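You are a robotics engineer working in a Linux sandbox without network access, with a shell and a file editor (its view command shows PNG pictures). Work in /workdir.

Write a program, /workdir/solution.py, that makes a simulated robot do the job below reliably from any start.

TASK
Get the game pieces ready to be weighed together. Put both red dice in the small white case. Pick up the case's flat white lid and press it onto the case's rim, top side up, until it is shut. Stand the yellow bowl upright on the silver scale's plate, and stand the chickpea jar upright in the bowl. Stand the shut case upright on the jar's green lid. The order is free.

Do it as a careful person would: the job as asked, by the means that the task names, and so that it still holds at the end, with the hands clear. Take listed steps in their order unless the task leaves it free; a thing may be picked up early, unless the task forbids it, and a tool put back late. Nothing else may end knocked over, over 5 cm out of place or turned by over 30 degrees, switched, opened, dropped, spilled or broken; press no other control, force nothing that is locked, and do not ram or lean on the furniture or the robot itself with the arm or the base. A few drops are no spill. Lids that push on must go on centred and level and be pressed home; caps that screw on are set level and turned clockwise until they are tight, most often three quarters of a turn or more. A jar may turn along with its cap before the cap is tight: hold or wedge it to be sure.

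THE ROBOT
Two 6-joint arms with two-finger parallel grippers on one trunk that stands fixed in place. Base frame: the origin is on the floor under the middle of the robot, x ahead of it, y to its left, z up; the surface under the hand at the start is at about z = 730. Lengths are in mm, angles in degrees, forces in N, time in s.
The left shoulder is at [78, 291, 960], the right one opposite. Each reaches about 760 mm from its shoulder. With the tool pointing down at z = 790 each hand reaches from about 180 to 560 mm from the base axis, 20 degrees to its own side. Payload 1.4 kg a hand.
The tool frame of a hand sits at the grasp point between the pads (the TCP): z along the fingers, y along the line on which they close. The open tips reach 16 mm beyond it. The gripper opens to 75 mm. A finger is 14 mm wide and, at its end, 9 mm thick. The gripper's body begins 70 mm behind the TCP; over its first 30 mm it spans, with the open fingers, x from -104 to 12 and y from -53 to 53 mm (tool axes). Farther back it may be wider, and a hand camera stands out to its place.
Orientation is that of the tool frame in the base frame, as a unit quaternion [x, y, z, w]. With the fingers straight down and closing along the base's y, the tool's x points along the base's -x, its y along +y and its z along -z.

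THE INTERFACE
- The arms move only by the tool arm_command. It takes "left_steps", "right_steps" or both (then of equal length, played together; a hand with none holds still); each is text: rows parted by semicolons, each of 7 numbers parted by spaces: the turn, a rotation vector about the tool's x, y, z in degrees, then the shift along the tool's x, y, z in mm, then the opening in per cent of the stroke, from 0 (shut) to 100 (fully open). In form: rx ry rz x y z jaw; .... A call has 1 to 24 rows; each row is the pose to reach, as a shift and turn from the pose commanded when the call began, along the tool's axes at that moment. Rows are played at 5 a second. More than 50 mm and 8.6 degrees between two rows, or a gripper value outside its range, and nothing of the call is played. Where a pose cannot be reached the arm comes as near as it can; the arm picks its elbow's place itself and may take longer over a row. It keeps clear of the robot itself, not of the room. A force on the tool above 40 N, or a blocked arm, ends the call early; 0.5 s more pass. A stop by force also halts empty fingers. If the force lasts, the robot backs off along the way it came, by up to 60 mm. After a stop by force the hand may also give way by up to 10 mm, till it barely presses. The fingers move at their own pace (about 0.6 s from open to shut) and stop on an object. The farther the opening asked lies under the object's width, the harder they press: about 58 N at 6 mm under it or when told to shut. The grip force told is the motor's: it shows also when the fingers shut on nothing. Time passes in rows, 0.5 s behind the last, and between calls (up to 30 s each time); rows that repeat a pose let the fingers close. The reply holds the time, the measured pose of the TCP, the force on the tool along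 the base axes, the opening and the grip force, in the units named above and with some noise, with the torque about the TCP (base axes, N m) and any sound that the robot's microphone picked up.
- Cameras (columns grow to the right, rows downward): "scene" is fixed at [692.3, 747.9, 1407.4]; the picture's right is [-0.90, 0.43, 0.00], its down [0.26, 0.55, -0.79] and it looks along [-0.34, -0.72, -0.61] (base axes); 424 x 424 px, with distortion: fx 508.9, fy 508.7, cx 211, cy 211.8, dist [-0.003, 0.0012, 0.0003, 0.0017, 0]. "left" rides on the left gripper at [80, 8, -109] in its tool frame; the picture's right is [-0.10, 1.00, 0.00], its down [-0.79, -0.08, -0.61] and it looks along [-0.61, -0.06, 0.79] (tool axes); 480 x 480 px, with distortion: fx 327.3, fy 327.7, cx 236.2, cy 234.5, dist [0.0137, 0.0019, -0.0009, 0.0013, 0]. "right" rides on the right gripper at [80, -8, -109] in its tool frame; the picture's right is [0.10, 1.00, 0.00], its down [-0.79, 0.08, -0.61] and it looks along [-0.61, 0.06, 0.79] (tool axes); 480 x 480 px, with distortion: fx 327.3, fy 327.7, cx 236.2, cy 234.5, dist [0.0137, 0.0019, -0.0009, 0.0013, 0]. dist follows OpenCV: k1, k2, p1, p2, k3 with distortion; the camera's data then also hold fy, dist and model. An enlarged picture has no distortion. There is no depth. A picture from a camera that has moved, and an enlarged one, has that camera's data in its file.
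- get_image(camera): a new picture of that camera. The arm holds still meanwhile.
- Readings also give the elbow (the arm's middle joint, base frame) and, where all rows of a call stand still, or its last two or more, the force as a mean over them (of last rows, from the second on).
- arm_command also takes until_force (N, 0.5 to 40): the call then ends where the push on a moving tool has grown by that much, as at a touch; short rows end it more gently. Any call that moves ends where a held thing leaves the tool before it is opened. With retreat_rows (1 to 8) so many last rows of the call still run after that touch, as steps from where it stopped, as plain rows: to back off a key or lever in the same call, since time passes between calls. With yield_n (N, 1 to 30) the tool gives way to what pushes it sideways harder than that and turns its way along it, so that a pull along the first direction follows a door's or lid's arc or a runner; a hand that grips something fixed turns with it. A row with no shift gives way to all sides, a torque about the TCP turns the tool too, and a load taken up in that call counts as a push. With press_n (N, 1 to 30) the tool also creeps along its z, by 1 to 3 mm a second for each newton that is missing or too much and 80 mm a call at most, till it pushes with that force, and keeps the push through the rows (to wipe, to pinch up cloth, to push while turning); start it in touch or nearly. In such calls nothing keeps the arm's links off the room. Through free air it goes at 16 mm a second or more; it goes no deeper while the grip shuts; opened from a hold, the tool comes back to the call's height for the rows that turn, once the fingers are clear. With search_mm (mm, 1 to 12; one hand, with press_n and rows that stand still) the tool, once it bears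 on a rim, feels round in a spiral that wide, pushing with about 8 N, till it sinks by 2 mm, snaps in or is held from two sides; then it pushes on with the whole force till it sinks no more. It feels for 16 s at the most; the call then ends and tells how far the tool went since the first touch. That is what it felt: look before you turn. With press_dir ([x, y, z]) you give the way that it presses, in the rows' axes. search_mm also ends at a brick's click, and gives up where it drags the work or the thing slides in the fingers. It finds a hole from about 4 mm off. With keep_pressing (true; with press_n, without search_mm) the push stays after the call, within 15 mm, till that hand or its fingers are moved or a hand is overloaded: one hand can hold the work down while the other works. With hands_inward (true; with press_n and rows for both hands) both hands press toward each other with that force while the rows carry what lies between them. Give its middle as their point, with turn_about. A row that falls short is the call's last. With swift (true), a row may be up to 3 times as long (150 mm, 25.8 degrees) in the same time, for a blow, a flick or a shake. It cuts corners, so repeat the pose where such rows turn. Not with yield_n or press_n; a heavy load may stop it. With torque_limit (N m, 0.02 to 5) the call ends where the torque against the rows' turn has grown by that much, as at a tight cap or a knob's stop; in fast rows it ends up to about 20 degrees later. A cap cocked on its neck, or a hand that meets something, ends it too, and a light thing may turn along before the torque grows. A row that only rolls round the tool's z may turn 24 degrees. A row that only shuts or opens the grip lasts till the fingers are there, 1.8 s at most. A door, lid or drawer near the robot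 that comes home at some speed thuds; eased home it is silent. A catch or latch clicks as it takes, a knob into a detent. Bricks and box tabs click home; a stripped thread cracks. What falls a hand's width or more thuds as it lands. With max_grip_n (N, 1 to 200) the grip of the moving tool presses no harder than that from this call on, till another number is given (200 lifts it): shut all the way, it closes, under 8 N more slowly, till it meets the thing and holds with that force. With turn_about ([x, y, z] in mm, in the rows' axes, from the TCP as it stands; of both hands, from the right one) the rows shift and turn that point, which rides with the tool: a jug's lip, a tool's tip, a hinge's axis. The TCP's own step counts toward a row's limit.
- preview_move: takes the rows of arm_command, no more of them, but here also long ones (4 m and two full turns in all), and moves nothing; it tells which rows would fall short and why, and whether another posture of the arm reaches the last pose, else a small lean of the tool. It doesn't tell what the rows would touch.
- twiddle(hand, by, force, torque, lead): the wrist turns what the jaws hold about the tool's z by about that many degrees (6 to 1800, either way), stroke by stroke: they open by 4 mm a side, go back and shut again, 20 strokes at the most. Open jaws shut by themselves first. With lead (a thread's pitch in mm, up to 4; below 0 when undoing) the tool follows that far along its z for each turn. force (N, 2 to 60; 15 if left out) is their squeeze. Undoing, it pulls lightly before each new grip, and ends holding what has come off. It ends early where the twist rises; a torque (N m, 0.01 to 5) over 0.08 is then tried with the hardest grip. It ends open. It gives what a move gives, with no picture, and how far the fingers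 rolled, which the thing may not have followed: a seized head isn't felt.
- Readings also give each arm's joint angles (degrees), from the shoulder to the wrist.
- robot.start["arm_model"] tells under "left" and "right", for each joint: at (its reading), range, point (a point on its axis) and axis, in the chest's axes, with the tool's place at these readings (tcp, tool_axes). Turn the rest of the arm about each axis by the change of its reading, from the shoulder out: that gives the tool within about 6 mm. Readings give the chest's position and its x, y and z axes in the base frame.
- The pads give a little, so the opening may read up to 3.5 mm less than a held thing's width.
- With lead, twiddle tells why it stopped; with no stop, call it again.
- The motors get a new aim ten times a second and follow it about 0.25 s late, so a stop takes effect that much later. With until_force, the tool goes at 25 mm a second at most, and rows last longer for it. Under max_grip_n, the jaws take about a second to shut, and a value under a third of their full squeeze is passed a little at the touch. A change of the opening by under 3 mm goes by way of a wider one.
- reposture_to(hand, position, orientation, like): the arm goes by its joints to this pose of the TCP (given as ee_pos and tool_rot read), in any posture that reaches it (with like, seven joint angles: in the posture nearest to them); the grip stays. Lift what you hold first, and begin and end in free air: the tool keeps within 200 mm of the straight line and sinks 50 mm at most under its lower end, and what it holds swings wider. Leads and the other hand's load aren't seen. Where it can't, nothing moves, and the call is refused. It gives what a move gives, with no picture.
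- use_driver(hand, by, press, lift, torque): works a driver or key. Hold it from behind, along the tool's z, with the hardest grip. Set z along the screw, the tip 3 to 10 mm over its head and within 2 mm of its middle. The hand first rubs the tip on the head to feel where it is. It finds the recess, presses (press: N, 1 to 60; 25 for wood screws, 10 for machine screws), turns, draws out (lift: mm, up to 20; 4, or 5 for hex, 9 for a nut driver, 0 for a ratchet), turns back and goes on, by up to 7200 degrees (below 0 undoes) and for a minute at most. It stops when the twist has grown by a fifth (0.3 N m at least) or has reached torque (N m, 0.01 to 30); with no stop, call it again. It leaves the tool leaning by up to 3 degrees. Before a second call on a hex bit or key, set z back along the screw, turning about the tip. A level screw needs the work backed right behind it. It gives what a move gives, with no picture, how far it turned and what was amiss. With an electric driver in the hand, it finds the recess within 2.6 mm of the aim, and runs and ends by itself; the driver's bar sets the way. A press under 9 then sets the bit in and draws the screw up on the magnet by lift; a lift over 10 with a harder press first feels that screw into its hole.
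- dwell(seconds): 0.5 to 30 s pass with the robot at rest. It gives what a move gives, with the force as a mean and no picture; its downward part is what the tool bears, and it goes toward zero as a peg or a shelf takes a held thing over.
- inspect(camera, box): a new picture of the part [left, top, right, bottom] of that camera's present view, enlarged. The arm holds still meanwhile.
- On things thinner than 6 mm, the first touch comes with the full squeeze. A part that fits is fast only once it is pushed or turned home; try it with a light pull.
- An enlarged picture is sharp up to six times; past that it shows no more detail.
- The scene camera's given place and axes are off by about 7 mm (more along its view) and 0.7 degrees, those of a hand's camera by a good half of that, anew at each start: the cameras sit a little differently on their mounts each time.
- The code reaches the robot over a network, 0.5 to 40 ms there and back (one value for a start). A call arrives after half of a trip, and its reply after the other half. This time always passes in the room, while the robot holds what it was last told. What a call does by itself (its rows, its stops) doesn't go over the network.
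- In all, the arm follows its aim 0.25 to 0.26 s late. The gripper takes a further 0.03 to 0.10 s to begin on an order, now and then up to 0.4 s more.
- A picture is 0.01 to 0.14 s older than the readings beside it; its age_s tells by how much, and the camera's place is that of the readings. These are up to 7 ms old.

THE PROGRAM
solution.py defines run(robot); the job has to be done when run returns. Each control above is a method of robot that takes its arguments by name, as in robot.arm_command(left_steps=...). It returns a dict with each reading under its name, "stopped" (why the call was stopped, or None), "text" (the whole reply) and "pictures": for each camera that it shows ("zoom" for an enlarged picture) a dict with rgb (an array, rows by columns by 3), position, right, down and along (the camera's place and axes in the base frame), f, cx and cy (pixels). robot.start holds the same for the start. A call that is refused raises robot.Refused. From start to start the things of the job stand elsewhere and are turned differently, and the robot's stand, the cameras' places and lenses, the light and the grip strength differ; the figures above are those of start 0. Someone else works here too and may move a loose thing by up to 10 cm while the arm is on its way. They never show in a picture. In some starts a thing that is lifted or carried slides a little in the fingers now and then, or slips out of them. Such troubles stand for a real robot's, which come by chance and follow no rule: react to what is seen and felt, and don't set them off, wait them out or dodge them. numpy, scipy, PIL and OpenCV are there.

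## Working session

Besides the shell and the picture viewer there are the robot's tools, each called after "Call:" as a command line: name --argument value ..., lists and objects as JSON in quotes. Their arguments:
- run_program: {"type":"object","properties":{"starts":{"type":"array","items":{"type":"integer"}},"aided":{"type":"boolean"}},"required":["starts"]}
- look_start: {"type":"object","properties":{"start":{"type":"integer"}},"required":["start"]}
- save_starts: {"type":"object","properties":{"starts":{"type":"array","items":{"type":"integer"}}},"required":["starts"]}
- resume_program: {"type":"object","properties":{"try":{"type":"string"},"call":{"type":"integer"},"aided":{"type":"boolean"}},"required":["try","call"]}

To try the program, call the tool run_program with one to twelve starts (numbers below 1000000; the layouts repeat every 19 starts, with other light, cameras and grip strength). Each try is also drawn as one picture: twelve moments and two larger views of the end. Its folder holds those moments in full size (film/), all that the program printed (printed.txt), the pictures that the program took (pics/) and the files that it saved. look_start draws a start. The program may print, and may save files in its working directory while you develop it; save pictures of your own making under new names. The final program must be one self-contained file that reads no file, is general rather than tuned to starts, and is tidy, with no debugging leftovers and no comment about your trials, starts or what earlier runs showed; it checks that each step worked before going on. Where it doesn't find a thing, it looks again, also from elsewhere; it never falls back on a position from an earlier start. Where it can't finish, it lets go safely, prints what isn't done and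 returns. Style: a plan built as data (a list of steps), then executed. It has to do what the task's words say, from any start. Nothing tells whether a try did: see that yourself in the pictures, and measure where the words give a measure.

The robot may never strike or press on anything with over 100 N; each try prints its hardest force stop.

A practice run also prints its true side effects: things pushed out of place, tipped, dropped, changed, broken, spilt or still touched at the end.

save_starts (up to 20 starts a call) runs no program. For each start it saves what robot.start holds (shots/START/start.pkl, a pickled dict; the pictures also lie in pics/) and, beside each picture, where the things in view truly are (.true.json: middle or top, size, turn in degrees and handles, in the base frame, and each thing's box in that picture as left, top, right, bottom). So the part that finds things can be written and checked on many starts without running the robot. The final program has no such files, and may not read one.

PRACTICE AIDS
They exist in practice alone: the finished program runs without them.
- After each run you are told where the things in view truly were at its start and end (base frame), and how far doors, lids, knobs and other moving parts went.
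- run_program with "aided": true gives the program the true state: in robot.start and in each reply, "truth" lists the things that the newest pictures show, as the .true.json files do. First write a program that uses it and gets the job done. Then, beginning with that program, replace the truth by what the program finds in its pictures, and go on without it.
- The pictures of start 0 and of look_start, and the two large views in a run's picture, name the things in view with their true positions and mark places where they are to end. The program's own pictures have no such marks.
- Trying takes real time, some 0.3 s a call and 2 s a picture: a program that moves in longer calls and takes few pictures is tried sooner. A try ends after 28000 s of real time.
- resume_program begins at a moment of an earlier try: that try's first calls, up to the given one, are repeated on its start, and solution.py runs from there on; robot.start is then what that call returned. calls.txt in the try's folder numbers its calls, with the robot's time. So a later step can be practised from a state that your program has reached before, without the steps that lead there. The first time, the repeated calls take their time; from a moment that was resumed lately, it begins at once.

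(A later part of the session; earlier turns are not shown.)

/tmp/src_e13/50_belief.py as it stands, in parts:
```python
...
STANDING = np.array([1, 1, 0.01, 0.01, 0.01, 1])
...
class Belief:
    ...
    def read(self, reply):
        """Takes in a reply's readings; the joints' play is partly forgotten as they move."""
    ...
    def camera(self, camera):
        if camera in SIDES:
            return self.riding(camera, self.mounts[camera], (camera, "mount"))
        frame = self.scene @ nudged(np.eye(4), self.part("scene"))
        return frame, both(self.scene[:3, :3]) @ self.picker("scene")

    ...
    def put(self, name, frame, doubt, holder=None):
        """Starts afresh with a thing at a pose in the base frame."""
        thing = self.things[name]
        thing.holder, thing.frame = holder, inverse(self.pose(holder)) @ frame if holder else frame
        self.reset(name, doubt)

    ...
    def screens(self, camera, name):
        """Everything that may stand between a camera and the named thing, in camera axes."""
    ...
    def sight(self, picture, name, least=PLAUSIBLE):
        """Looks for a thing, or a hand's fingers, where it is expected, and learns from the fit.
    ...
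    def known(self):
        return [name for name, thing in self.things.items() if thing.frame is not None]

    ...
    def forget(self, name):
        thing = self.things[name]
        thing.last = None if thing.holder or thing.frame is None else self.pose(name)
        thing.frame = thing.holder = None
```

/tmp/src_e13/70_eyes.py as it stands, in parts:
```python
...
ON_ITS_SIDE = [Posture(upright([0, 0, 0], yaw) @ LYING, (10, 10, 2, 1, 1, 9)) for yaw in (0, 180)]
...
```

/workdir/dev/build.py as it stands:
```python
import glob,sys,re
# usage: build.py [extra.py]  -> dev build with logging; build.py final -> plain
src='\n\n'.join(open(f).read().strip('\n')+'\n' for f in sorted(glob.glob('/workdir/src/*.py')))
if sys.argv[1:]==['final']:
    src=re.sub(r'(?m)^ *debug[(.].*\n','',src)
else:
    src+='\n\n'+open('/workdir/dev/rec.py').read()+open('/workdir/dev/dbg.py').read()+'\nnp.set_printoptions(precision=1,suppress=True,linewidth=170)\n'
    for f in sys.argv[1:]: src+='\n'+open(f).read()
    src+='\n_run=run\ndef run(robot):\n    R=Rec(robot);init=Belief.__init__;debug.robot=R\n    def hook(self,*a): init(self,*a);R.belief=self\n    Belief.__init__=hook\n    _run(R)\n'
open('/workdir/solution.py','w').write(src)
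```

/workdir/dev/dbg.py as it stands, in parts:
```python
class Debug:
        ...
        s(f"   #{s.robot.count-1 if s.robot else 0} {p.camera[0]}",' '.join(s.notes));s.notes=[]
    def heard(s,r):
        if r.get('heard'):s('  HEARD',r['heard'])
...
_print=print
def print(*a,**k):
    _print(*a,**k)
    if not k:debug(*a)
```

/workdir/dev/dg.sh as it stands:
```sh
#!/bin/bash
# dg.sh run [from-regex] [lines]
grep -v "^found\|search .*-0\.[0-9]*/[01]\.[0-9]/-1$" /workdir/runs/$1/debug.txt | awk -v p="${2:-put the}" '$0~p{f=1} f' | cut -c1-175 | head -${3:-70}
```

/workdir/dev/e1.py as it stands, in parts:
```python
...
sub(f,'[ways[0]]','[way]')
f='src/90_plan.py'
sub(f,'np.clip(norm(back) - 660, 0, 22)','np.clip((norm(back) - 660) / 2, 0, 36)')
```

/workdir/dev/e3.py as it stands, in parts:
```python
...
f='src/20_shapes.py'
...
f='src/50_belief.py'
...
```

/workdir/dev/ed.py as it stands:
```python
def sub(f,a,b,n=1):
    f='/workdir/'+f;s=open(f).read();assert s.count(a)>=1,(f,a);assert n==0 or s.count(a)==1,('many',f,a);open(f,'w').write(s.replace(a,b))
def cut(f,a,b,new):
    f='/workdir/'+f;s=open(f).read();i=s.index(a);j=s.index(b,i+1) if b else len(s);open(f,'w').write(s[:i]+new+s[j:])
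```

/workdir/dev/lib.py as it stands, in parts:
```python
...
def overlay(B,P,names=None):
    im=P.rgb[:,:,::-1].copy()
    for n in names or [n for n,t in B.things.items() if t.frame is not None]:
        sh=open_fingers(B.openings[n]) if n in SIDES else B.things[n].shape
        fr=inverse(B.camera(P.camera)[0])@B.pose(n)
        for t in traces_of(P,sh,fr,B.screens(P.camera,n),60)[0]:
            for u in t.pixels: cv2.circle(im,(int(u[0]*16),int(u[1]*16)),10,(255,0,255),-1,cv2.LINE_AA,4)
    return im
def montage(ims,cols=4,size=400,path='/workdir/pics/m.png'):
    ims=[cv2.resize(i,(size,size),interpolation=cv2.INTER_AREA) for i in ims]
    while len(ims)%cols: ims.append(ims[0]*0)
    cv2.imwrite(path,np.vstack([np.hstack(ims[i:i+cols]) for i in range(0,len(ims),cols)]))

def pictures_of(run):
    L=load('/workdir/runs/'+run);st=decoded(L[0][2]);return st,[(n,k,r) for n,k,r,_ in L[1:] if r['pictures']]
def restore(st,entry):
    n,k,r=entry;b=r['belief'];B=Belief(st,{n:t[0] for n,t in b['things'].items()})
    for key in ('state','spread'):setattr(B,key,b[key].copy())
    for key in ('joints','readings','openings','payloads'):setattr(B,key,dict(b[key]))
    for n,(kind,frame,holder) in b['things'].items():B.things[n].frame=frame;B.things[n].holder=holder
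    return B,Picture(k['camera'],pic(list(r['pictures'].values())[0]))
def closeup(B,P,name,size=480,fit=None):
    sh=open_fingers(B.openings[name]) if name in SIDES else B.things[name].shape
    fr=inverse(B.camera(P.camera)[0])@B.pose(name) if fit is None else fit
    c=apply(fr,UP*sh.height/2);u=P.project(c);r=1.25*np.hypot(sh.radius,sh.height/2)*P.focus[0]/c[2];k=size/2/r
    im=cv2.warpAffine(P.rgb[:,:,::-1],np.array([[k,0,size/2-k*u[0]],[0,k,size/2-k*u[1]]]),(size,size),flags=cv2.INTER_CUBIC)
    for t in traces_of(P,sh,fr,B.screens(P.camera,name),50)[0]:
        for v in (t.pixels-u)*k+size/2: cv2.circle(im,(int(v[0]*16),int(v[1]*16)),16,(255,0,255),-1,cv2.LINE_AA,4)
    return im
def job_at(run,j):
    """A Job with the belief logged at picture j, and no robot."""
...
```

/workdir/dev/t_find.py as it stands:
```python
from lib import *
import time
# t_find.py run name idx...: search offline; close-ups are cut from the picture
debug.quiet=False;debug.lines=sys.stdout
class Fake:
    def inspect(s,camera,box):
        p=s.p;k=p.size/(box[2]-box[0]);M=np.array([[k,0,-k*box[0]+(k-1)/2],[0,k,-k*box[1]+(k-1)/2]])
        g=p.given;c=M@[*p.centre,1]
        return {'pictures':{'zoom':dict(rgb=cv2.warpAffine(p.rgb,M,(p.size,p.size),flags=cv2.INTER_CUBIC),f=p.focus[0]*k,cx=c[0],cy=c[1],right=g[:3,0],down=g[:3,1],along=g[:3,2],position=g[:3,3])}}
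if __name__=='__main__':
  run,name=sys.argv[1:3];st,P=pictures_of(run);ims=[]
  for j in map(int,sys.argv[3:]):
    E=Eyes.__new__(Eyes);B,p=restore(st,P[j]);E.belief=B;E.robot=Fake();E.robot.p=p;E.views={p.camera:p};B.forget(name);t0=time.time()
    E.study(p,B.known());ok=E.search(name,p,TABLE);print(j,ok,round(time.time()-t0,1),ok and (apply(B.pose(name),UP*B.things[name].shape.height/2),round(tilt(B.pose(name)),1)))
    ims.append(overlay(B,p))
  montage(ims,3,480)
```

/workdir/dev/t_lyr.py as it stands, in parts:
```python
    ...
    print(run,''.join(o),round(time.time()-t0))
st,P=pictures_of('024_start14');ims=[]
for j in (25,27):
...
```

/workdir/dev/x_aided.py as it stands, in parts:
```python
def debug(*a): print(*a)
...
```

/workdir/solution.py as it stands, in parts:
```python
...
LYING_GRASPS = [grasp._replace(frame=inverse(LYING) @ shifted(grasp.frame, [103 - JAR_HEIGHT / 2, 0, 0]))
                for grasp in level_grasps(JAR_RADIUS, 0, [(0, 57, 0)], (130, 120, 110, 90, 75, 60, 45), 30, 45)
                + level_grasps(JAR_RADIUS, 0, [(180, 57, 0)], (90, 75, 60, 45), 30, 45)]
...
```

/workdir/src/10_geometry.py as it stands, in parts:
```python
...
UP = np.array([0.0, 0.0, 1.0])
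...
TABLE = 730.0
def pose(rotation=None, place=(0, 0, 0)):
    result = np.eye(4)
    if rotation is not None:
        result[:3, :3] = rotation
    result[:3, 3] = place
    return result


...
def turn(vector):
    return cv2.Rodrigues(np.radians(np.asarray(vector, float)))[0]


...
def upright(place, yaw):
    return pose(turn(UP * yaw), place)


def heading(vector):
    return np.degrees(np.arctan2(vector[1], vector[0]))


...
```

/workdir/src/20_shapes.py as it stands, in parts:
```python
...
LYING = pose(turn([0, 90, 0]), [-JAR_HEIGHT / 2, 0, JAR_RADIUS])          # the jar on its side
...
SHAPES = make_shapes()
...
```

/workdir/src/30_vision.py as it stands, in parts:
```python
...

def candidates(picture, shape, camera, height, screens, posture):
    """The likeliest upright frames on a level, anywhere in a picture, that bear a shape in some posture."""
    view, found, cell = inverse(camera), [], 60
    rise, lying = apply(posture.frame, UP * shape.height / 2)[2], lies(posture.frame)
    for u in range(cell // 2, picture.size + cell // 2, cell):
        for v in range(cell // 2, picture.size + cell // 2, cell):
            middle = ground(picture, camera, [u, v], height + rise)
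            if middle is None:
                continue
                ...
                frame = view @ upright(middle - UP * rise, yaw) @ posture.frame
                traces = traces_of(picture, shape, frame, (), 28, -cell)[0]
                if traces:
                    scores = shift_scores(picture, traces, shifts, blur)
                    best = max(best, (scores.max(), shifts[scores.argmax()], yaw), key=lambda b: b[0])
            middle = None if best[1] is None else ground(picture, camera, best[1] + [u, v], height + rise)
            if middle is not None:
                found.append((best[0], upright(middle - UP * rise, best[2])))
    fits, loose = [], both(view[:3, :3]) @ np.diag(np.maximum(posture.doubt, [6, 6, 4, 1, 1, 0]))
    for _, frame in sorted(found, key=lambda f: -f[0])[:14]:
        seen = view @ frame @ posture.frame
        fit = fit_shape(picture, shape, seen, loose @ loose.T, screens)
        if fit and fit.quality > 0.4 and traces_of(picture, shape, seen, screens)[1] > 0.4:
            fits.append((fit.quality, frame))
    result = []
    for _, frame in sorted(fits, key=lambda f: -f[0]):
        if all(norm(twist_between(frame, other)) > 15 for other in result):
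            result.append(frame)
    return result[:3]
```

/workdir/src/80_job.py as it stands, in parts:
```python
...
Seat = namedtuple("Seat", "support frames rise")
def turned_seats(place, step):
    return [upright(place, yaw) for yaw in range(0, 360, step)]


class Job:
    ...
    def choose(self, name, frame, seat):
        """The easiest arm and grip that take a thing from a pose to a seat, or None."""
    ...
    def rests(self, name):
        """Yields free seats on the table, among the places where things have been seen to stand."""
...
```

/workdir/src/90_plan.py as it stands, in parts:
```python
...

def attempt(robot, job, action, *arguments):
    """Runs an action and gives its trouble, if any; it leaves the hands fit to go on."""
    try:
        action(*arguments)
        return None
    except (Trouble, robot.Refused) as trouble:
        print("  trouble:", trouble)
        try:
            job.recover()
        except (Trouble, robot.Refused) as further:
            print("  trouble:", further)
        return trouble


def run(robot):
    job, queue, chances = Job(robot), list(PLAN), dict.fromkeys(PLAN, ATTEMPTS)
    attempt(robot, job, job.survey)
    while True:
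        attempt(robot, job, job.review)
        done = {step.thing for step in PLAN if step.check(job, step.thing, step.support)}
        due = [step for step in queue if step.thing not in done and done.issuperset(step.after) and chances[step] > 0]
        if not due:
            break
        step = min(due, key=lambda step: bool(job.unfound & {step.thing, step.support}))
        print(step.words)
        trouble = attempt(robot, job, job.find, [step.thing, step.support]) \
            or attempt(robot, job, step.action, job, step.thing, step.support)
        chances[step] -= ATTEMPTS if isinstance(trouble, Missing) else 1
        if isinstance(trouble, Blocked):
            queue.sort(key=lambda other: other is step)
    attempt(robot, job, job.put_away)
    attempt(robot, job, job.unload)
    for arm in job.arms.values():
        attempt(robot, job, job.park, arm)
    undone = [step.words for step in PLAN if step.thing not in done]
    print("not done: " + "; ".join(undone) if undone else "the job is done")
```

View /workdir/pics/m.png

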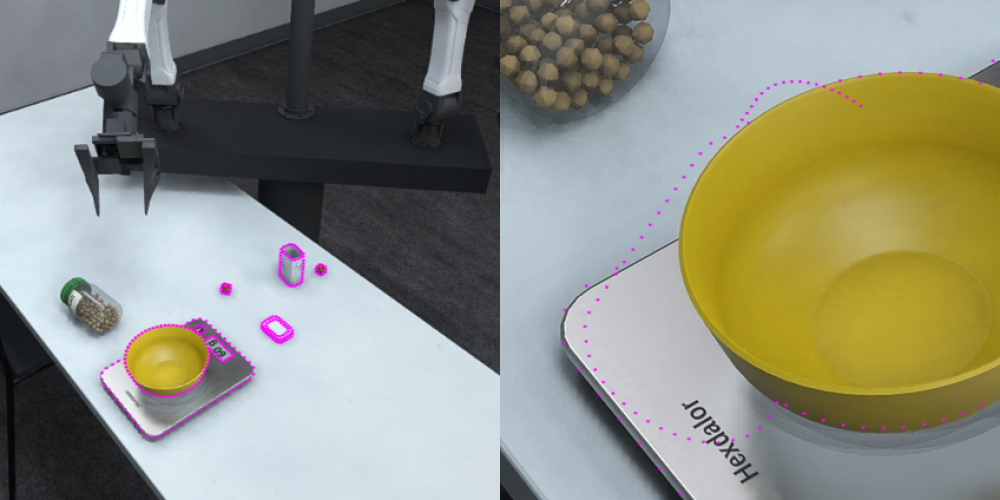

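```bash
cd /workdir/dev; cat > t_ly3.py <<'E'
from t_find import *
import lib,inspect
st,P=pictures_of('024_start14');B,p=restore(st,P[25]);B.forget('jar');eye=B.camera('scene')[0]
src=open('/workdir/src/30_vision.py').read();src=src[src.index('def candidates'):].replace("    fits, loose","    print([(round(float(s),2),*f[:2,3].round().astype(int).tolist(),round(heading(f[:3,0]))) for s,f in sorted(found,key=lambda f:-f[0])[:14]])\n    fits, loose").replace("    result = []","    print('  fits',[(round(float(s),2),*f[:2,3].round().astype(int).tolist()) for s,f in fits]);result=[]")
exec(src,lib.__dict__)
for po in ON_ITS_SIDE:lib.candidates(p,SHAPES['jar'],eye,TABLE,B.screens(p.camera,'jar'),po)
B.put('jar',upright([573,-349,TABLE],heading([-30,-39]))@LYING,[10,10,2,1,1,9]);a=closeup(B,p,'jar');print(B.sight(p,'jar',0.1));montage([a,closeup(B,p,'jar')],2,400)
E
python3 t_ly3.py
```

```text
[(0.37, 690, -180, 150), (0.36, 396, 26, 165), (0.31, 671, -181, 150), (0.29, 41, -370, 120), (0.25, 566, -328, 165), (0.25, 64, -422, 105), (0.25, 176, 126, 90), (0.23, 172, 162, 90), (0.23, 60, 427, 90), (0.21, 166, -24, 90), (0.21, 867, -122, 135), (0.19, 696, -233, 165), (0.19, 695, -80, 165), (0.17, 580, -405, 150)]
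  fits [(0.43, 396, 26), (0.72, 696, -233)]
[(0.66, 575, -358, 45), (0.41, 700, -191, 75), (0.33, 198, -401, 90), (0.31, 676, -456, 45), (0.29, 681, -102, 45), (0.29, 173, -133, 90), (0.27, 372, 32, 45), (0.26, 673, -200, 0), (0.26, 800, -212, 60), (0.24, 658, -111, 30), (0.24, 512, 310, 45), (0.23, 48, 404, 75), (0.23, 701, -426, 45), (0.22, 168, 190, 75)]
  fits [(0.73, 575, -358), (0.63, 676, -456), (0.49, 681, -102), (0.57, 800, -212), (0.44, 658, -111), (0.44, 512, 310), (0.45, 701, -426)]
0.7333333333333333
```

View /workdir/pics/m.png

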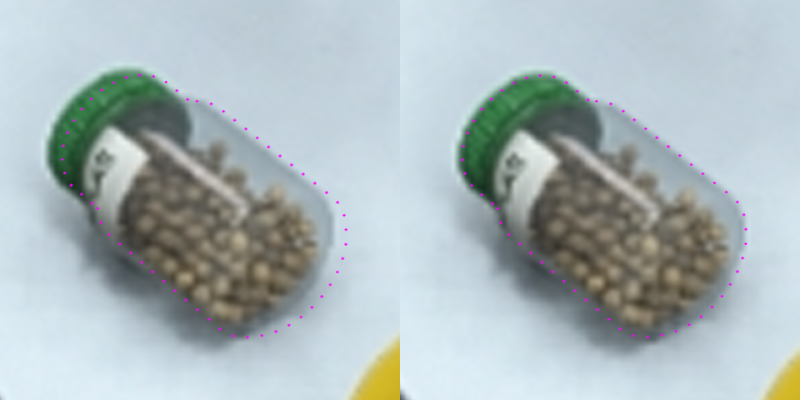

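```bash
cd /workdir/dev; cat > t_ly4.py <<'E'
from t_find import *
st,P=pictures_of('024_start14');ims=[]
for j in (28,29,30):
    B,p=restore(st,P[j]);ims.append(overlay(B,p,['jar']));print(j,B.sight(p,'jar',0.1),debug.last[1:]);ims.append(overlay(B,p,['jar']))
montage(ims,3,420)
E
python3 t_ly4.py
```

```text
28 0.14423076923076922 (np.float64(0.9), np.float64(1.273903604174034))
29 0.45081967213114754 (np.float64(1.0), np.float64(0.26760748603964335))
30 0.367816091954023 (np.float64(0.6585365853658537), np.float64(0.5202616272844692))
```

View /workdir/pics/m.png

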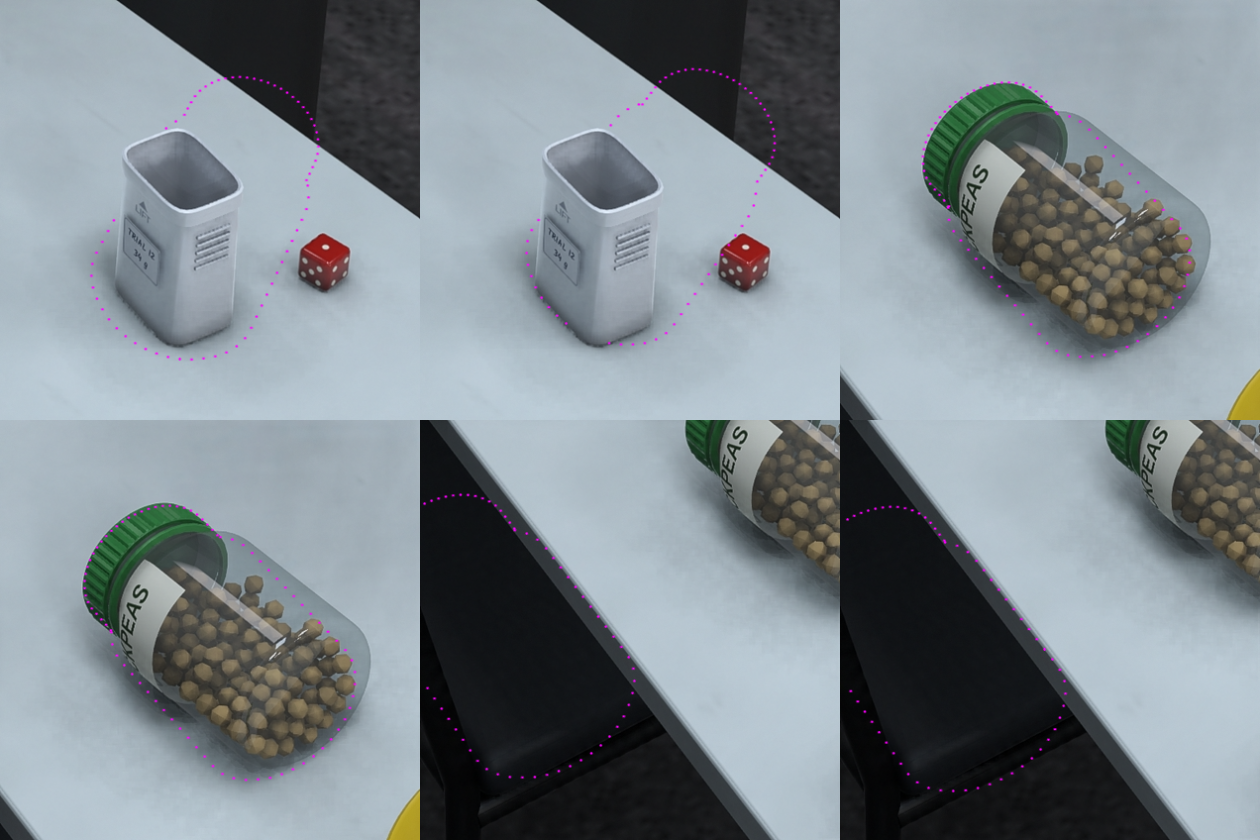

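```bash
cd /workdir/dev; python3 - <<'E'
from ed import *
cut('src/90_plan.py','def attempt(robot','def run(robot)','''def attempt(job, action, *arguments):
    """Runs an action and gives its trouble, of whatever kind; it leaves the hands fit to go on."""
    try:
        action(*arguments)
        return None
    except Exception as trouble:
        print("  trouble:", trouble)
        debug.odd(trouble)
        if action != job.recover:
            attempt(job, job.recover)
        return trouble


''')
sub('src/90_plan.py','attempt(robot, job,','attempt(job,',0)
sub('dev/dbg.py','    def heard(s,r):','''    def odd(s,t):
        import traceback
        if isinstance(t,SystemError):raise t
        if not isinstance(t,Trouble):s('ODD',traceback.format_exc());_print('ODD',repr(t))
    def heard(s,r):''')
E
sed -i 's/t0>1500/t0>2400/' rec.py; cd ..; python3 dev/build.py; python3 -c "import ast;ast.parse(open('solution.py').read())"; cp -r src /tmp/src_e14
```

```text
(no output)
```

Call:
run_program --starts '[100,101,102,103,104,105,106,107,108,109,110,111]'

```text
start 100: the program ran to its end; ended at 355 s after 300 calls; force stops 0; side effects: none; picture: runs/025_start100/film.png
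truly, at the start (base frame, mm): dice middle [422.0, -190.0, 738.0], turned 121.0 degrees; small case middle [509.0, -198.0, 765.0], turned 179.0 degrees; dice middle [303.0, -24.0, 738.0], turned 161.0 degrees; bowl middle [627.0, -306.0, 758.0], turned 179.0 degrees; kitchen scale pan top [657.0, -15.0, 748.0], turned -90.0 degrees; chickpea jar middle [525.0, 255.0, 784.0], turned 5.0 degrees; chickpea jar lid middle [525.0, 255.0, 834.0], turned 5.0 degrees; small case lid middle [430.0, 6.0, 735.0], turned -90.0 degrees; kitchen scale tare button middle [553.0, -70.0, 749.0], slid to -0.0 (shut 0.0, open 2.0)
truly, at the end (base frame, mm): small case middle [660.0, -5.0, 902.0], turned -148.0 degrees; bowl middle [660.0, -11.0, 776.0], turned 164.0 degrees; chickpea jar middle [658.0, -9.0, 809.0], turned -28.0 degrees; chickpea jar lid middle [658.0, -9.0, 859.0], turned -28.0 degrees
truly, parts that move: kitchen scale tare button slides from 0 (shut) to 2 (open) mm: -0 at the start, -0 to -0 on the way, -0 at the end
put the first die in the case
put the second die in the case
press the lid onto the case
stand the bowl on the scale
stand the jar in the bowl
stand the case on the jar
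the job is done

start 101: the program ran to its end; ended at 380 s after 186 calls; force stops 0; side effects: none; picture: runs/025_start101/film.png
truly, at the start (base frame, mm): dice middle [190.0, -87.0, 738.0], turned -41.0 degrees; small case middle [389.0, 81.0, 765.0], turned -140.0 degrees; dice middle [399.0, 11.0, 738.0], turned 19.0 degrees; bowl middle [372.0, -329.0, 758.0], turned 151.0 degrees; kitchen scale pan top [598.0, -132.0, 748.0], turned -135.0 degrees; chickpea jar middle [547.0, 154.0, 784.0], turned 177.0 degrees; chickpea jar lid middle [547.0, 154.0, 834.0], turned 177.0 degrees; kitchen scale tare button middle [485.0, -97.0, 749.0], slid to -0.0 (shut 0.0, open 2.0); small case lid middle [452.0, 43.0, 735.0], turned -135.0 degrees; kitchen scale middle [585.0, -119.0, 739.0], turned -135.0 degrees
truly, at the end (base frame, mm): dice middle [127.0, -136.0, 738.0], turned -47.0 degrees; small case middle [389.0, 81.0, 765.0], turned -140.0 degrees; bowl middle [597.0, -130.0, 776.0], turned -149.0 degrees; kitchen scale pan top [598.0, -132.0, 748.0], turned -135.0 degrees; chickpea jar middle [599.0, -133.0, 809.0], turned 159.0 degrees; chickpea jar lid middle [599.0, -133.0, 859.0], turned 159.0 degrees
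truly, parts that move: kitchen scale tare button slides from 0 (shut) to 2 (open) mm: -0 at the start, -0 to -0 on the way, -0 at the end
put the first die in the case
  trouble: the die 1 is not where it was
put the first die in the case
  trouble: no grip takes the die 1 to the case
put the second die in the case
stand the bowl on the scale
stand the jar in the bowl
put the first die in the case
  trouble: no grip takes the die 1 to the case
put the first die in the case
  trouble: no grip takes the die 1 to the case
put the first die in the case
  trouble: no grip takes the die 1 to the case
put the first die in the case
  trouble: no grip takes the die 1 to the case
not done: put the first die in the case; press the lid onto the case; stand the case on the jar

start 102: the program ran to its end; ended at 329 s after 278 calls; force stops 0; side effects: none; picture: runs/025_start102/film.png
truly, at the start (base frame, mm): dice middle [215.0, -120.0, 738.0], turned -105.0 degrees; small case middle [346.0, -30.0, 765.0], turned 20.0 degrees; dice middle [373.0, 45.0, 738.0], turned -160.0 degrees; bowl middle [383.0, -261.0, 758.0], turned 111.0 degrees; kitchen scale pan top [567.0, -102.0, 748.0], turned -135.0 degrees; chickpea jar middle [632.0, 84.0, 784.0], turned -111.0 degrees; chickpea jar lid middle [632.0, 84.0, 834.0], turned -111.0 degrees; kitchen scale tare button middle [455.0, -67.0, 749.0], slid to -0.0 (shut 0.0, open 2.0); small case lid middle [421.0, 74.0, 735.0], turned -135.0 degrees; kitchen scale middle [554.0, -89.0, 739.0], turned -135.0 degrees
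truly, at the end (base frame, mm): small case middle [570.0, -98.0, 902.0], turned 16.0 degrees; bowl middle [566.0, -101.0, 776.0], turned 153.0 degrees; kitchen scale pan top [567.0, -102.0, 748.0], turned -135.0 degrees; chickpea jar middle [569.0, -99.0, 809.0], turned -112.0 degrees; chickpea jar lid middle [569.0, -99.0, 859.0], turned -112.0 degrees
truly, parts that move: kitchen scale tare button slides from 0 (shut) to 2 (open) mm: -0 at the start, -0 to -0 on the way, -0 at the end
put the first die in the case
  trouble: the die 1 is not where it was
put the first die in the case
put the second die in the case
press the lid onto the case
stand the bowl on the scale
stand the jar in the bowl
stand the case on the jar
the job is done

start 103: the program ran to its end; ended at 370 s after 316 calls; force stops 0; side effects: none; picture: runs/025_start103/film.png
truly, at the start (base frame, mm): dice middle [251.0, -331.0, 738.0], turned 46.0 degrees; small case middle [399.0, -258.0, 765.0], turned 172.0 degrees; dice middle [364.0, -326.0, 738.0], turned -130.0 degrees; bowl middle [284.0, -533.0, 758.0], turned -66.0 degrees; kitchen scale pan top [485.0, -507.0, 748.0], turned 180.0 degrees; chickpea jar middle [678.0, -184.0, 784.0], turned 93.0 degrees; chickpea jar lid middle [678.0, -184.0, 834.0], turned 93.0 degrees; kitchen scale tare button middle [430.0, -403.0, 749.0], slid to -0.0 (shut 0.0, open 2.0); kitchen scale middle [485.0, -489.0, 739.0], turned 180.0 degrees; small case lid middle [506.0, -280.0, 735.0], turned 180.0 degrees
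truly, at the end (base frame, mm): small case middle [487.0, -508.0, 902.0], turned 159.0 degrees; bowl middle [485.0, -505.0, 776.0], turned -38.0 degrees; kitchen scale pan top [485.0, -507.0, 748.0], turned 180.0 degrees; chickpea jar middle [489.0, -506.0, 809.0], turned 51.0 degrees; chickpea jar lid middle [489.0, -506.0, 859.0], turned 51.0 degrees; small case lid middle [487.0, -508.0, 937.0], turned 159.0 degrees; kitchen scale tare button middle [430.0, -403.0, 749.0], slid to -0.0 (shut 0.0, open 2.0); kitchen scale middle [485.0, -489.0, 739.0], turned 180.0 degrees
truly, parts that move: kitchen scale tare button slides from 0 (shut) to 2 (open) mm: -0 at the start, -0 to -0 on the way, -0 at the end
put the first die in the case
put the second die in the case
press the lid onto the case
stand the bowl on the scale
stand the jar in the bowl
  trouble: stopped in row 7 (right hand): the held thing left the tool; the commanded pose is now the measured one
stand the jar in the bowl
stand the case on the jar
the job is done

start 104: the program ran to its end; ended at 375 s after 325 calls; force stops 0; side effects: none; picture: runs/025_start104/film.png
truly, at the start (base frame, mm): dice middle [377.0, -160.0, 738.0], turned -32.0 degrees; small case middle [467.0, -202.0, 765.0], turned -20.0 degrees; dice middle [533.0, -185.0, 738.0], turned -41.0 degrees; bowl middle [188.0, -518.0, 758.0], turned -77.0 degrees; kitchen scale pan top [539.0, -507.0, 748.0], turned -180.0 degrees; chickpea jar middle [716.0, -175.0, 784.0], turned 64.0 degrees; chickpea jar lid middle [716.0, -175.0, 834.0], turned 64.0 degrees; kitchen scale tare button middle [484.0, -403.0, 749.0], slid to -0.0 (shut 0.0, open 2.0); kitchen scale middle [539.0, -489.0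, 739.0], turned -180.0 degrees; small case lid middle [560.0, -280.0, 735.0], turned -180.0 degrees
truly, at the end (base frame, mm): small case middle [546.0, -508.0, 902.0], turned -21.0 degrees; bowl middle [541.0, -508.0, 776.0], turned 5.0 degrees; kitchen scale pan top [539.0, -507.0, 748.0], turned -180.0 degrees; chickpea jar middle [544.0, -509.0, 809.0], turned 24.0 degrees; chickpea jar lid middle [544.0, -509.0, 859.0], turned 24.0 degrees; small case lid middle [546.0, -508.0, 937.0], turned 159.0 degrees; kitchen scale tare button middle [484.0, -403.0, 749.0], slid to -0.0 (shut 0.0, open 2.0); kitchen scale middle [539.0, -489.0, 739.0], turned -180.0 degrees
truly, parts that move: kitchen scale tare button slides from 0 (shut) to 2 (open) mm: -0 at the start, -0 to -0 on the way, -0 at the end
put the first die in the case
put the second die in the case
press the lid onto the case
stand the bowl on the scale
  trouble: the bowl is not where it was
stand the bowl on the scale
stand the jar in the bowl
stand the case on the jar
the job is done

start 105: the program ran to its end; ended at 374 s after 330 calls; force stops 0; side effects: none; picture: runs/025_start105/film.png
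truly, at the start (base frame, mm): dice middle [362.0, -39.0, 738.0], turned -152.0 degrees; small case middle [409.0, -171.0, 765.0], turned 26.0 degrees; dice middle [278.0, -121.0, 738.0], turned -131.0 degrees; bowl middle [649.0, -185.0, 758.0], turned 8.0 degrees; kitchen scale pan top [607.0, 3.0, 748.0], turned -90.0 degrees; chickpea jar middle [472.0, 169.0, 784.0], turned -74.0 degrees; chickpea jar lid middle [472.0, 169.0, 834.0], turned -74.0 degrees; small case lid middle [380.0, 24.0, 735.0], turned -90.0 degrees; kitchen scale tare button middle [503.0, -52.0, 749.0], slid to -0.0 (shut 0.0, open 2.0); kitchen scale middle [589.0, 3.0, 739.0], turned -90.0 degrees
truly, at the end (base frame, mm): small case middle [602.0, -6.0, 902.0], turned 32.0 degrees; bowl middle [606.0, 1.0, 776.0], turned 13.0 degrees; kitchen scale pan top [607.0, 3.0, 748.0], turned -90.0 degrees; chickpea jar middle [609.0, -2.0, 809.0], turned -90.0 degrees; chickpea jar lid middle [609.0, -2.0, 859.0], turned -90.0 degrees
truly, parts that move: kitchen scale tare button slides from 0 (shut) to 2 (open) mm: -0 at the start, -0 to -0 on the way, -0 at the end
put the first die in the case
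put the second die in the case
press the lid onto the case
stand the bowl on the scale
stand the jar in the bowl
stand the case on the jar
the job is done

start 106: the program ran to its end; ended at 332 s after 273 calls; force stops 0; side effects: none; picture: runs/025_start106/film.png
truly, at the start (base frame, mm): dice middle [413.0, -124.0, 738.0], turned 162.0 degrees; small case middle [363.0, -148.0, 765.0], turned -40.0 degrees; dice middle [340.0, -25.0, 738.0], turned -100.0 degrees; bowl middle [415.0, -385.0, 758.0], turned -93.0 degrees; kitchen scale pan top [648.0, -183.0, 748.0], turned -135.0 degrees; chickpea jar middle [473.0, 93.0, 784.0], turned -125.0 degrees; chickpea jar lid middle [473.0, 93.0, 834.0], turned -126.0 degrees; kitchen scale tare button middle [536.0, -148.0, 749.0], slid to -0.0 (shut 0.0, open 2.0); small case lid middle [503.0, -8.0, 735.0], turned -135.0 degrees; kitchen scale middle [636.0, -170.0, 739.0], turned -135.0 degrees
truly, at the end (base frame, mm): dice middle [658.0, -176.0, 894.0], turned -148.0 degrees; small case middle [656.0, -180.0, 902.0], turned -74.0 degrees; dice middle [655.0, -182.0, 878.0], turned -166.0 degrees; bowl middle [651.0, -180.0, 776.0], turned 8.0 degrees; kitchen scale pan top [648.0, -183.0, 748.0], turned -135.0 degrees; chickpea jar middle [655.0, -179.0, 809.0], turned -155.0 degrees; chickpea jar lid middle [655.0, -179.0, 859.0], turned -155.0 degrees
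truly, parts that move: kitchen scale tare button slides from 0 (shut) to 2 (open) mm: -0 at the start, -0 to -0 on the way, -0 at the end
put the first die in the case
put the second die in the case
press the lid onto the case
stand the bowl on the scale
stand the jar in the bowl
stand the case on the jar
the job is done

start 107: the program ran to its end; ended at 346 s after 279 calls; force stops 0; side effects: none; picture: runs/025_start107/film.png
truly, at the start (base frame, mm): dice middle [380.0, -38.0, 738.0], turned 73.0 degrees; small case middle [351.0, -100.0, 765.0], turned -133.0 degrees; dice middle [320.0, -47.0, 738.0], turned -143.0 degrees; bowl middle [395.0, -247.0, 758.0], turned -40.0 degrees; kitchen scale pan top [569.0, -148.0, 748.0], turned -135.0 degrees; chickpea jar middle [597.0, 224.0, 784.0], turned -114.0 degrees; chickpea jar lid middle [597.0, 224.0, 834.0], turned -114.0 degrees; kitchen scale tare button middle [456.0, -114.0, 749.0], slid to -0.0 (shut 0.0, open 2.0); small case lid middle [423.0, 27.0, 735.0], turned -135.0 degrees; kitchen scale middle [556.0, -136.0, 739.0], turned -135.0 degrees
truly, at the end (base frame, mm): small case middle [567.0, -152.0, 902.0], turned -165.0 degrees; bowl middle [569.0, -148.0, 776.0], turned -52.0 degrees; kitchen scale pan top [569.0, -148.0, 748.0], turned -135.0 degrees; chickpea jar middle [570.0, -151.0, 809.0], turned -156.0 degrees; chickpea jar lid middle [570.0, -151.0, 859.0], turned -156.0 degrees; small case lid middle [567.0, -152.0, 937.0], turned -165.0 degrees
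truly, parts that move: kitchen scale tare button slides from 0 (shut) to 2 (open) mm: -0 at the start, -0 to -0 on the way, -0 at the end
put the first die in the case
put the second die in the case
press the lid onto the case
stand the bowl on the scale
stand the jar in the bowl
stand the case on the jar
the job is done

start 108: the program ran to its end; ended at 355 s after 289 calls; force stops 0; side effects: none; picture: runs/025_start108/film.png
truly, at the start (base frame, mm): dice middle [569.0, 93.0, 738.0], turned -67.0 degrees; small case middle [489.0, 23.0, 765.0], turned -127.0 degrees; dice middle [523.0, 300.0, 738.0], turned 150.0 degrees; bowl middle [390.0, -171.0, 758.0], turned -62.0 degrees; kitchen scale pan top [724.0, 7.0, 748.0], turned -135.0 degrees; chickpea jar middle [742.0, 325.0, 784.0], turned 96.0 degrees; chickpea jar lid middle [742.0, 325.0, 834.0], turned 96.0 degrees; small case lid middle [578.0, 182.0, 735.0], turned -135.0 degrees; kitchen scale tare button middle [612.0, 42.0, 749.0], slid to -0.0 (shut 0.0, open 2.0)
truly, at the end (base frame, mm): small case middle [711.0, 21.0, 902.0], turned -156.0 degrees; bowl middle [701.0, 17.0, 776.0], turned -52.0 degrees; kitchen scale pan top [724.0, 7.0, 748.0], turned -135.0 degrees; chickpea jar middle [705.0, 16.0, 809.0], turned 73.0 degrees; chickpea jar lid middle [705.0, 16.0, 859.0], turned 73.0 degrees
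truly, parts that move: kitchen scale tare button slides from 0 (shut) to 2 (open) mm: -0 at the start, -0 to -0 on the way, -0 at the end
put the first die in the case
put the second die in the case
press the lid onto the case
stand the bowl on the scale
stand the jar in the bowl
stand the case on the jar
the job is done

start 109: the program ran to its end; ended at 368 s after 297 calls; force stops 0; side effects: none; picture: runs/025_start109/film.png
truly, at the start (base frame, mm): dice middle [472.0, -109.0, 738.0], turned -103.0 degrees; small case middle [417.0, 17.0, 765.0], turned 37.0 degrees; dice middle [394.0, 77.0, 738.0], turned -127.0 degrees; bowl middle [453.0, -311.0, 758.0], turned 130.0 degrees; kitchen scale pan top [712.0, -176.0, 748.0], turned -135.0 degrees; chickpea jar middle [626.0, 121.0, 784.0], turned 90.0 degrees; chickpea jar lid middle [626.0, 121.0, 834.0], turned 90.0 degrees; small case lid middle [566.0, -1.0, 735.0], turned -135.0 degrees; kitchen scale tare button middle [600.0, -141.0, 749.0], slid to -0.0 (shut 0.0, open 2.0)
truly, at the end (base frame, mm): small case middle [715.0, -175.0, 902.0], turned 10.0 degrees; bowl middle [713.0, -174.0, 776.0], turned -176.0 degrees; kitchen scale pan top [712.0, -176.0, 748.0], turned -135.0 degrees; chickpea jar middle [713.0, -175.0, 809.0], turned 56.0 degrees; chickpea jar lid middle [713.0, -175.0, 859.0], turned 56.0 degrees
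truly, parts that move: kitchen scale tare button slides from 0 (shut) to 2 (open) mm: -0 at the start, -0 to -0 on the way, -0 at the end
put the first die in the case
put the second die in the case
press the lid onto the case
stand the bowl on the scale
stand the jar in the bowl
stand the case on the jar
the job is done

start 110: the program ran to its end; ended at 389 s after 297 calls; force stops 0; side effects: none; picture: runs/025_start110/film.png
truly, at the start (base frame, mm): dice middle [379.0, 20.0, 738.0], turned -128.0 degrees; small case middle [402.0, -32.0, 765.0], turned -120.0 degrees; dice middle [477.0, 54.0, 738.0], turned 9.0 degrees; bowl middle [472.0, -193.0, 758.0], turned -79.0 degrees; kitchen scale pan top [690.0, -27.0, 748.0], turned -135.0 degrees; chickpea jar middle [551.0, 292.0, 784.0], turned -26.0 degrees; chickpea jar lid middle [551.0, 292.0, 834.0], turned -26.0 degrees; small case lid middle [544.0, 148.0, 735.0], turned -135.0 degrees; kitchen scale tare button middle [578.0, 8.0, 749.0], slid to -0.0 (shut 0.0, open 2.0)
truly, at the end (base frame, mm): small case middle [685.0, -29.0, 902.0], turned -154.0 degrees; bowl middle [682.0, -34.0, 776.0], turned -88.0 degrees; chickpea jar middle [681.0, -32.0, 809.0], turned -53.0 degrees; chickpea jar lid middle [681.0, -32.0, 859.0], turned -53.0 degrees
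truly, parts that move: kitchen scale tare button slides from 0 (shut) to 2 (open) mm: -0 at the start, -0 to -0 on the way, -0 at the end
put the first die in the case
put the second die in the case
press the lid onto the case
stand the bowl on the scale
stand the jar in the bowl
stand the case on the jar
the job is done

start 111: the program ran to its end; ended at 331 s after 270 calls; force stops 0; side effects: none; picture: runs/025_start111/film.png
truly, at the start (base frame, mm): dice middle [211.0, -37.0, 738.0], turned -32.0 degrees; small case middle [320.0, -84.0, 765.0], turned 56.0 degrees; dice middle [424.0, -69.0, 738.0], turned -119.0 degrees; bowl middle [463.0, -339.0, 758.0], turned -117.0 degrees; kitchen scale pan top [591.0, -126.0, 748.0], turned -135.0 degrees; chickpea jar middle [550.0, 153.0, 784.0], turned -124.0 degrees; chickpea jar lid middle [550.0, 153.0, 834.0], turned -124.0 degrees; small case lid middle [445.0, 50.0, 735.0], turned -135.0 degrees; kitchen scale tare button middle [479.0, -91.0, 749.0], slid to -0.0 (shut 0.0, open 2.0); kitchen scale middle [578.0, -113.0, 739.0], turned -135.0 degrees
truly, at the end (base frame, mm): small case middle [601.0, -120.0, 902.0], turned 14.0 degrees; dice middle [589.0, -121.0, 878.0], turned -171.0 degrees; bowl middle [593.0, -123.0, 776.0], turned -65.0 degrees; kitchen scale pan top [591.0, -126.0, 748.0], turned -135.0 degrees; chickpea jar middle [597.0, -122.0, 809.0], turned -151.0 degrees; chickpea jar lid middle [597.0, -122.0, 859.0], turned -151.0 degrees
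truly, parts that move: kitchen scale tare button slides from 0 (shut) to 2 (open) mm: -0 at the start, -0 to -0 on the way, -0 at the end
put the first die in the case
put the second die in the case
press the lid onto the case
stand the bowl on the scale
stand the jar in the bowl
stand the case on the jar
the job is done
```

```bash
cd /workdir/dev; ./dg.sh 025_start101 "put the" 16; cat > t_beam.py <<'E'
from lib import *
import time
J=job_at('025_start101',20);B=J.belief;print(B.known())
seat=Seat('case',[f@pose(turn(l))@pose(None,-8*UP) for l in [np.zeros(3)]+[a*l for a in np.eye(3)[:2] for l in (-30,-15,15,30)] for f in turned_seats(UP*81,90)],40)
for y in (-136,-40,60):
  o=[]
  for x in (140,150,160,170,180,190):
    s=''
    for yaw in (0,30,60):
        B.put('die 1',upright([x,y,TABLE],yaw),STANDING);c=J.choose('die 1',B.pose('die 1'),seat)
        if not c:
            for rest in itertools.islice(J.rests('die 1'),4):
                c=J.choose('die 1',B.pose('die 1'),rest)
                if c:break
            s+='r' if c else '.'
        else:s+='d'
    o.append(f'{x}:{s}')
  print(y,*o,flush=True)
E
timeout 550 python3 t_beam.py
```

```text
put the first die in the case
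pick die 1 left [411.6 -71.  753.5  59.    0.   50.    0. ]
   #14 l die 1+1.00/1.0/6
   #15 l die 1+0.96/1.0/1
   #16 l die 1-0.00/1.0/-1
   #17 l die 1-0.00/1.0/-1 (again)-0.00/1.0/-1
  trouble: the die 1 is not where it was
   #18 s bowl+0.79/1.0/3 jar+0.72/1.0/1 case+0.68/1.0/2 lid+0.67/1.0/0 scale+0.94/1.0/5
   #19 l 
   #20 l die 1-0.00/1.0/-1 (again)-0.00/1.0/-1
   #21 s bowl+0.80/1.0/3 jar+0.72/1.0/1 case+0.68/1.0/2 lid+0.67/1.0/0 scale+0.94/1.0/5
   #22 s die 1-0.00/1.0/-1 (again)-0.00/1.0/-1
   #23 s search die 1-0.44/0.6/-1 search die 1-0.35/0.6/-1 search die 1+0.93/0.6/1 search die 1+0.90/0.6/5
put the first die in the case
  trouble: no grip takes the die 1 to the case
   #24 s bowl+0.80/1.0/2 jar+0.74/1.0/1 case+0.64/1.0/2 lid+0.68/1.0/0 scale+0.94/1.0/4
['bowl', 'jar', 'scale', 'case', 'lid', 'die 1', 'die 2']
-136 140:... 150:... 160:... 170:... 180:drd 190:ddd
-40 140:... 150:... 160:... 170:... 180:drd 190:ddd
60 140:... 150:... 160:... 170:... 180:drd 190:ddd
```

View /workdir/runs/025_start101/film.png

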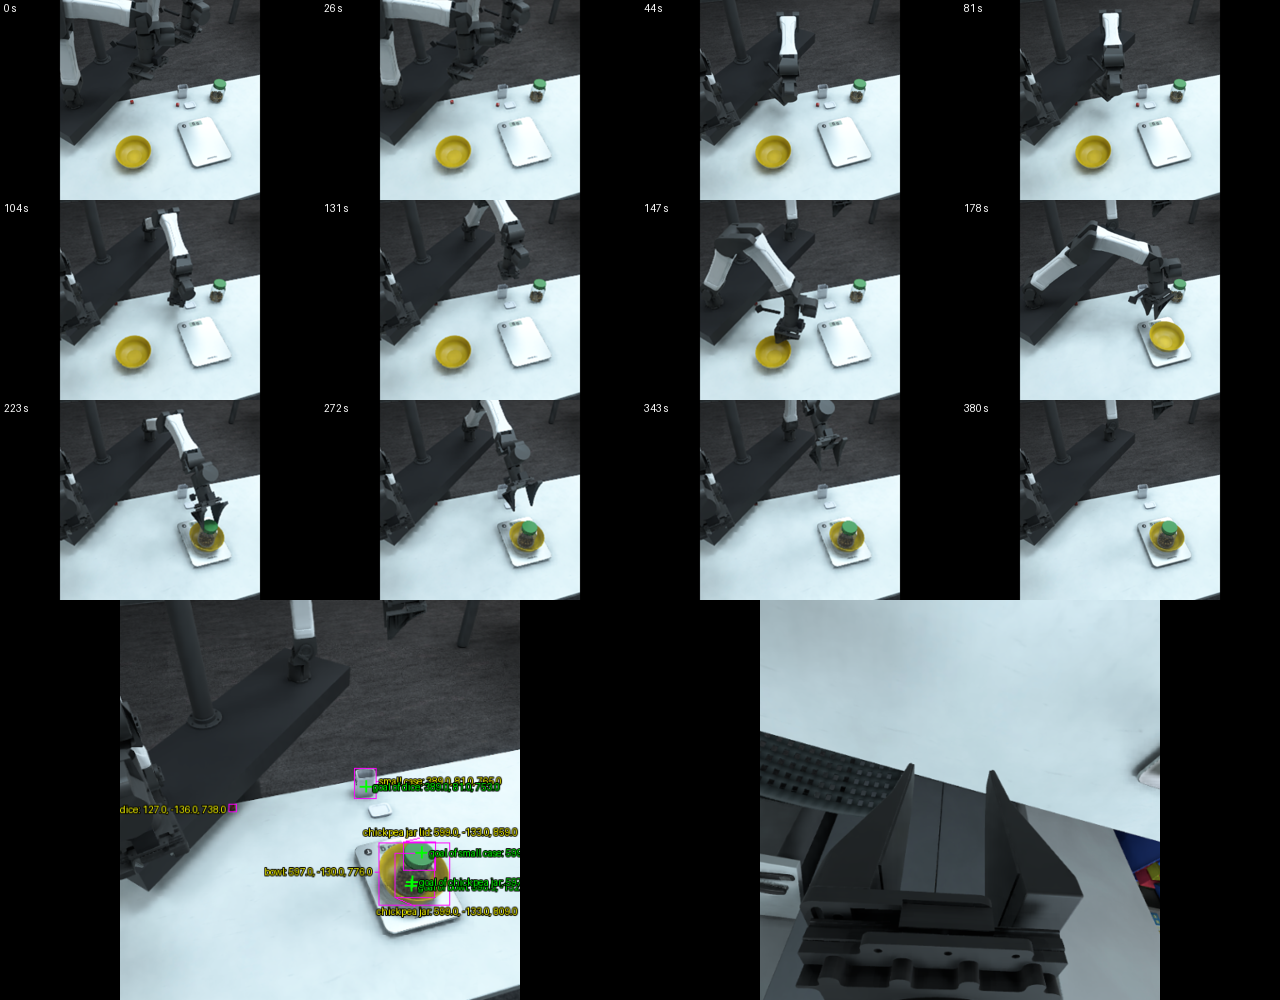

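```bash
cd /workdir; python3 dev/build.py final; python3 - <<'E'
import ast,re,collections
s=open('solution.py').read();t=ast.parse(s)
print(len(s.splitlines()),'lines; debug:',s.count('debug'))
for i,l in enumerate(s.splitlines(),1):
    if len(l)>120:print(i,len(l),l[:100])
words=collections.Counter(re.findall(r'[A-Za-z_]\w*',s))
for n in ast.walk(t):
    names=[n.name] if isinstance(n,(ast.FunctionDef,ast.ClassDef)) else [n.id] if isinstance(n,ast.Name) and isinstance(n.ctx,ast.Store) else [n.attr] if isinstance(n,ast.Attribute) and isinstance(n.ctx,ast.Store) else []
    for m in names:
        if words[m]<2:print('unused',m,n.lineno)
for f in ast.walk(t):
    if isinstance(f,ast.FunctionDef):
        st={n.id for n in ast.walk(f) if isinstance(n,ast.Name) and isinstance(n.ctx,ast.Store)}|{a.arg for a in f.args.args}
        ld={n.id for n in ast.walk(f) if isinstance(n,ast.Name) and isinstance(n.ctx,ast.Load)}
        if st-ld-{'_','self'}:print('local unused',f.name,st-ld-{'_','self'})
E
```

```text
1948 lines; debug: 0
980 121         """Whether the robot takes these angles with the elbow still bent by so many degrees, and ot
1670 121             if best[0] < enough - norm(shift) / 800 and (not shift.any() or arm.reaches(frame) and r
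1803 125 STANDS = {"bowl": Stand(PLATE_MIDDLE, 40, 44), "jar": Stand(UP * BOWL_FLOOR, 75, 12), "case": Stand(
local unused read {'chain'}
local unused sight {'traces'}
```

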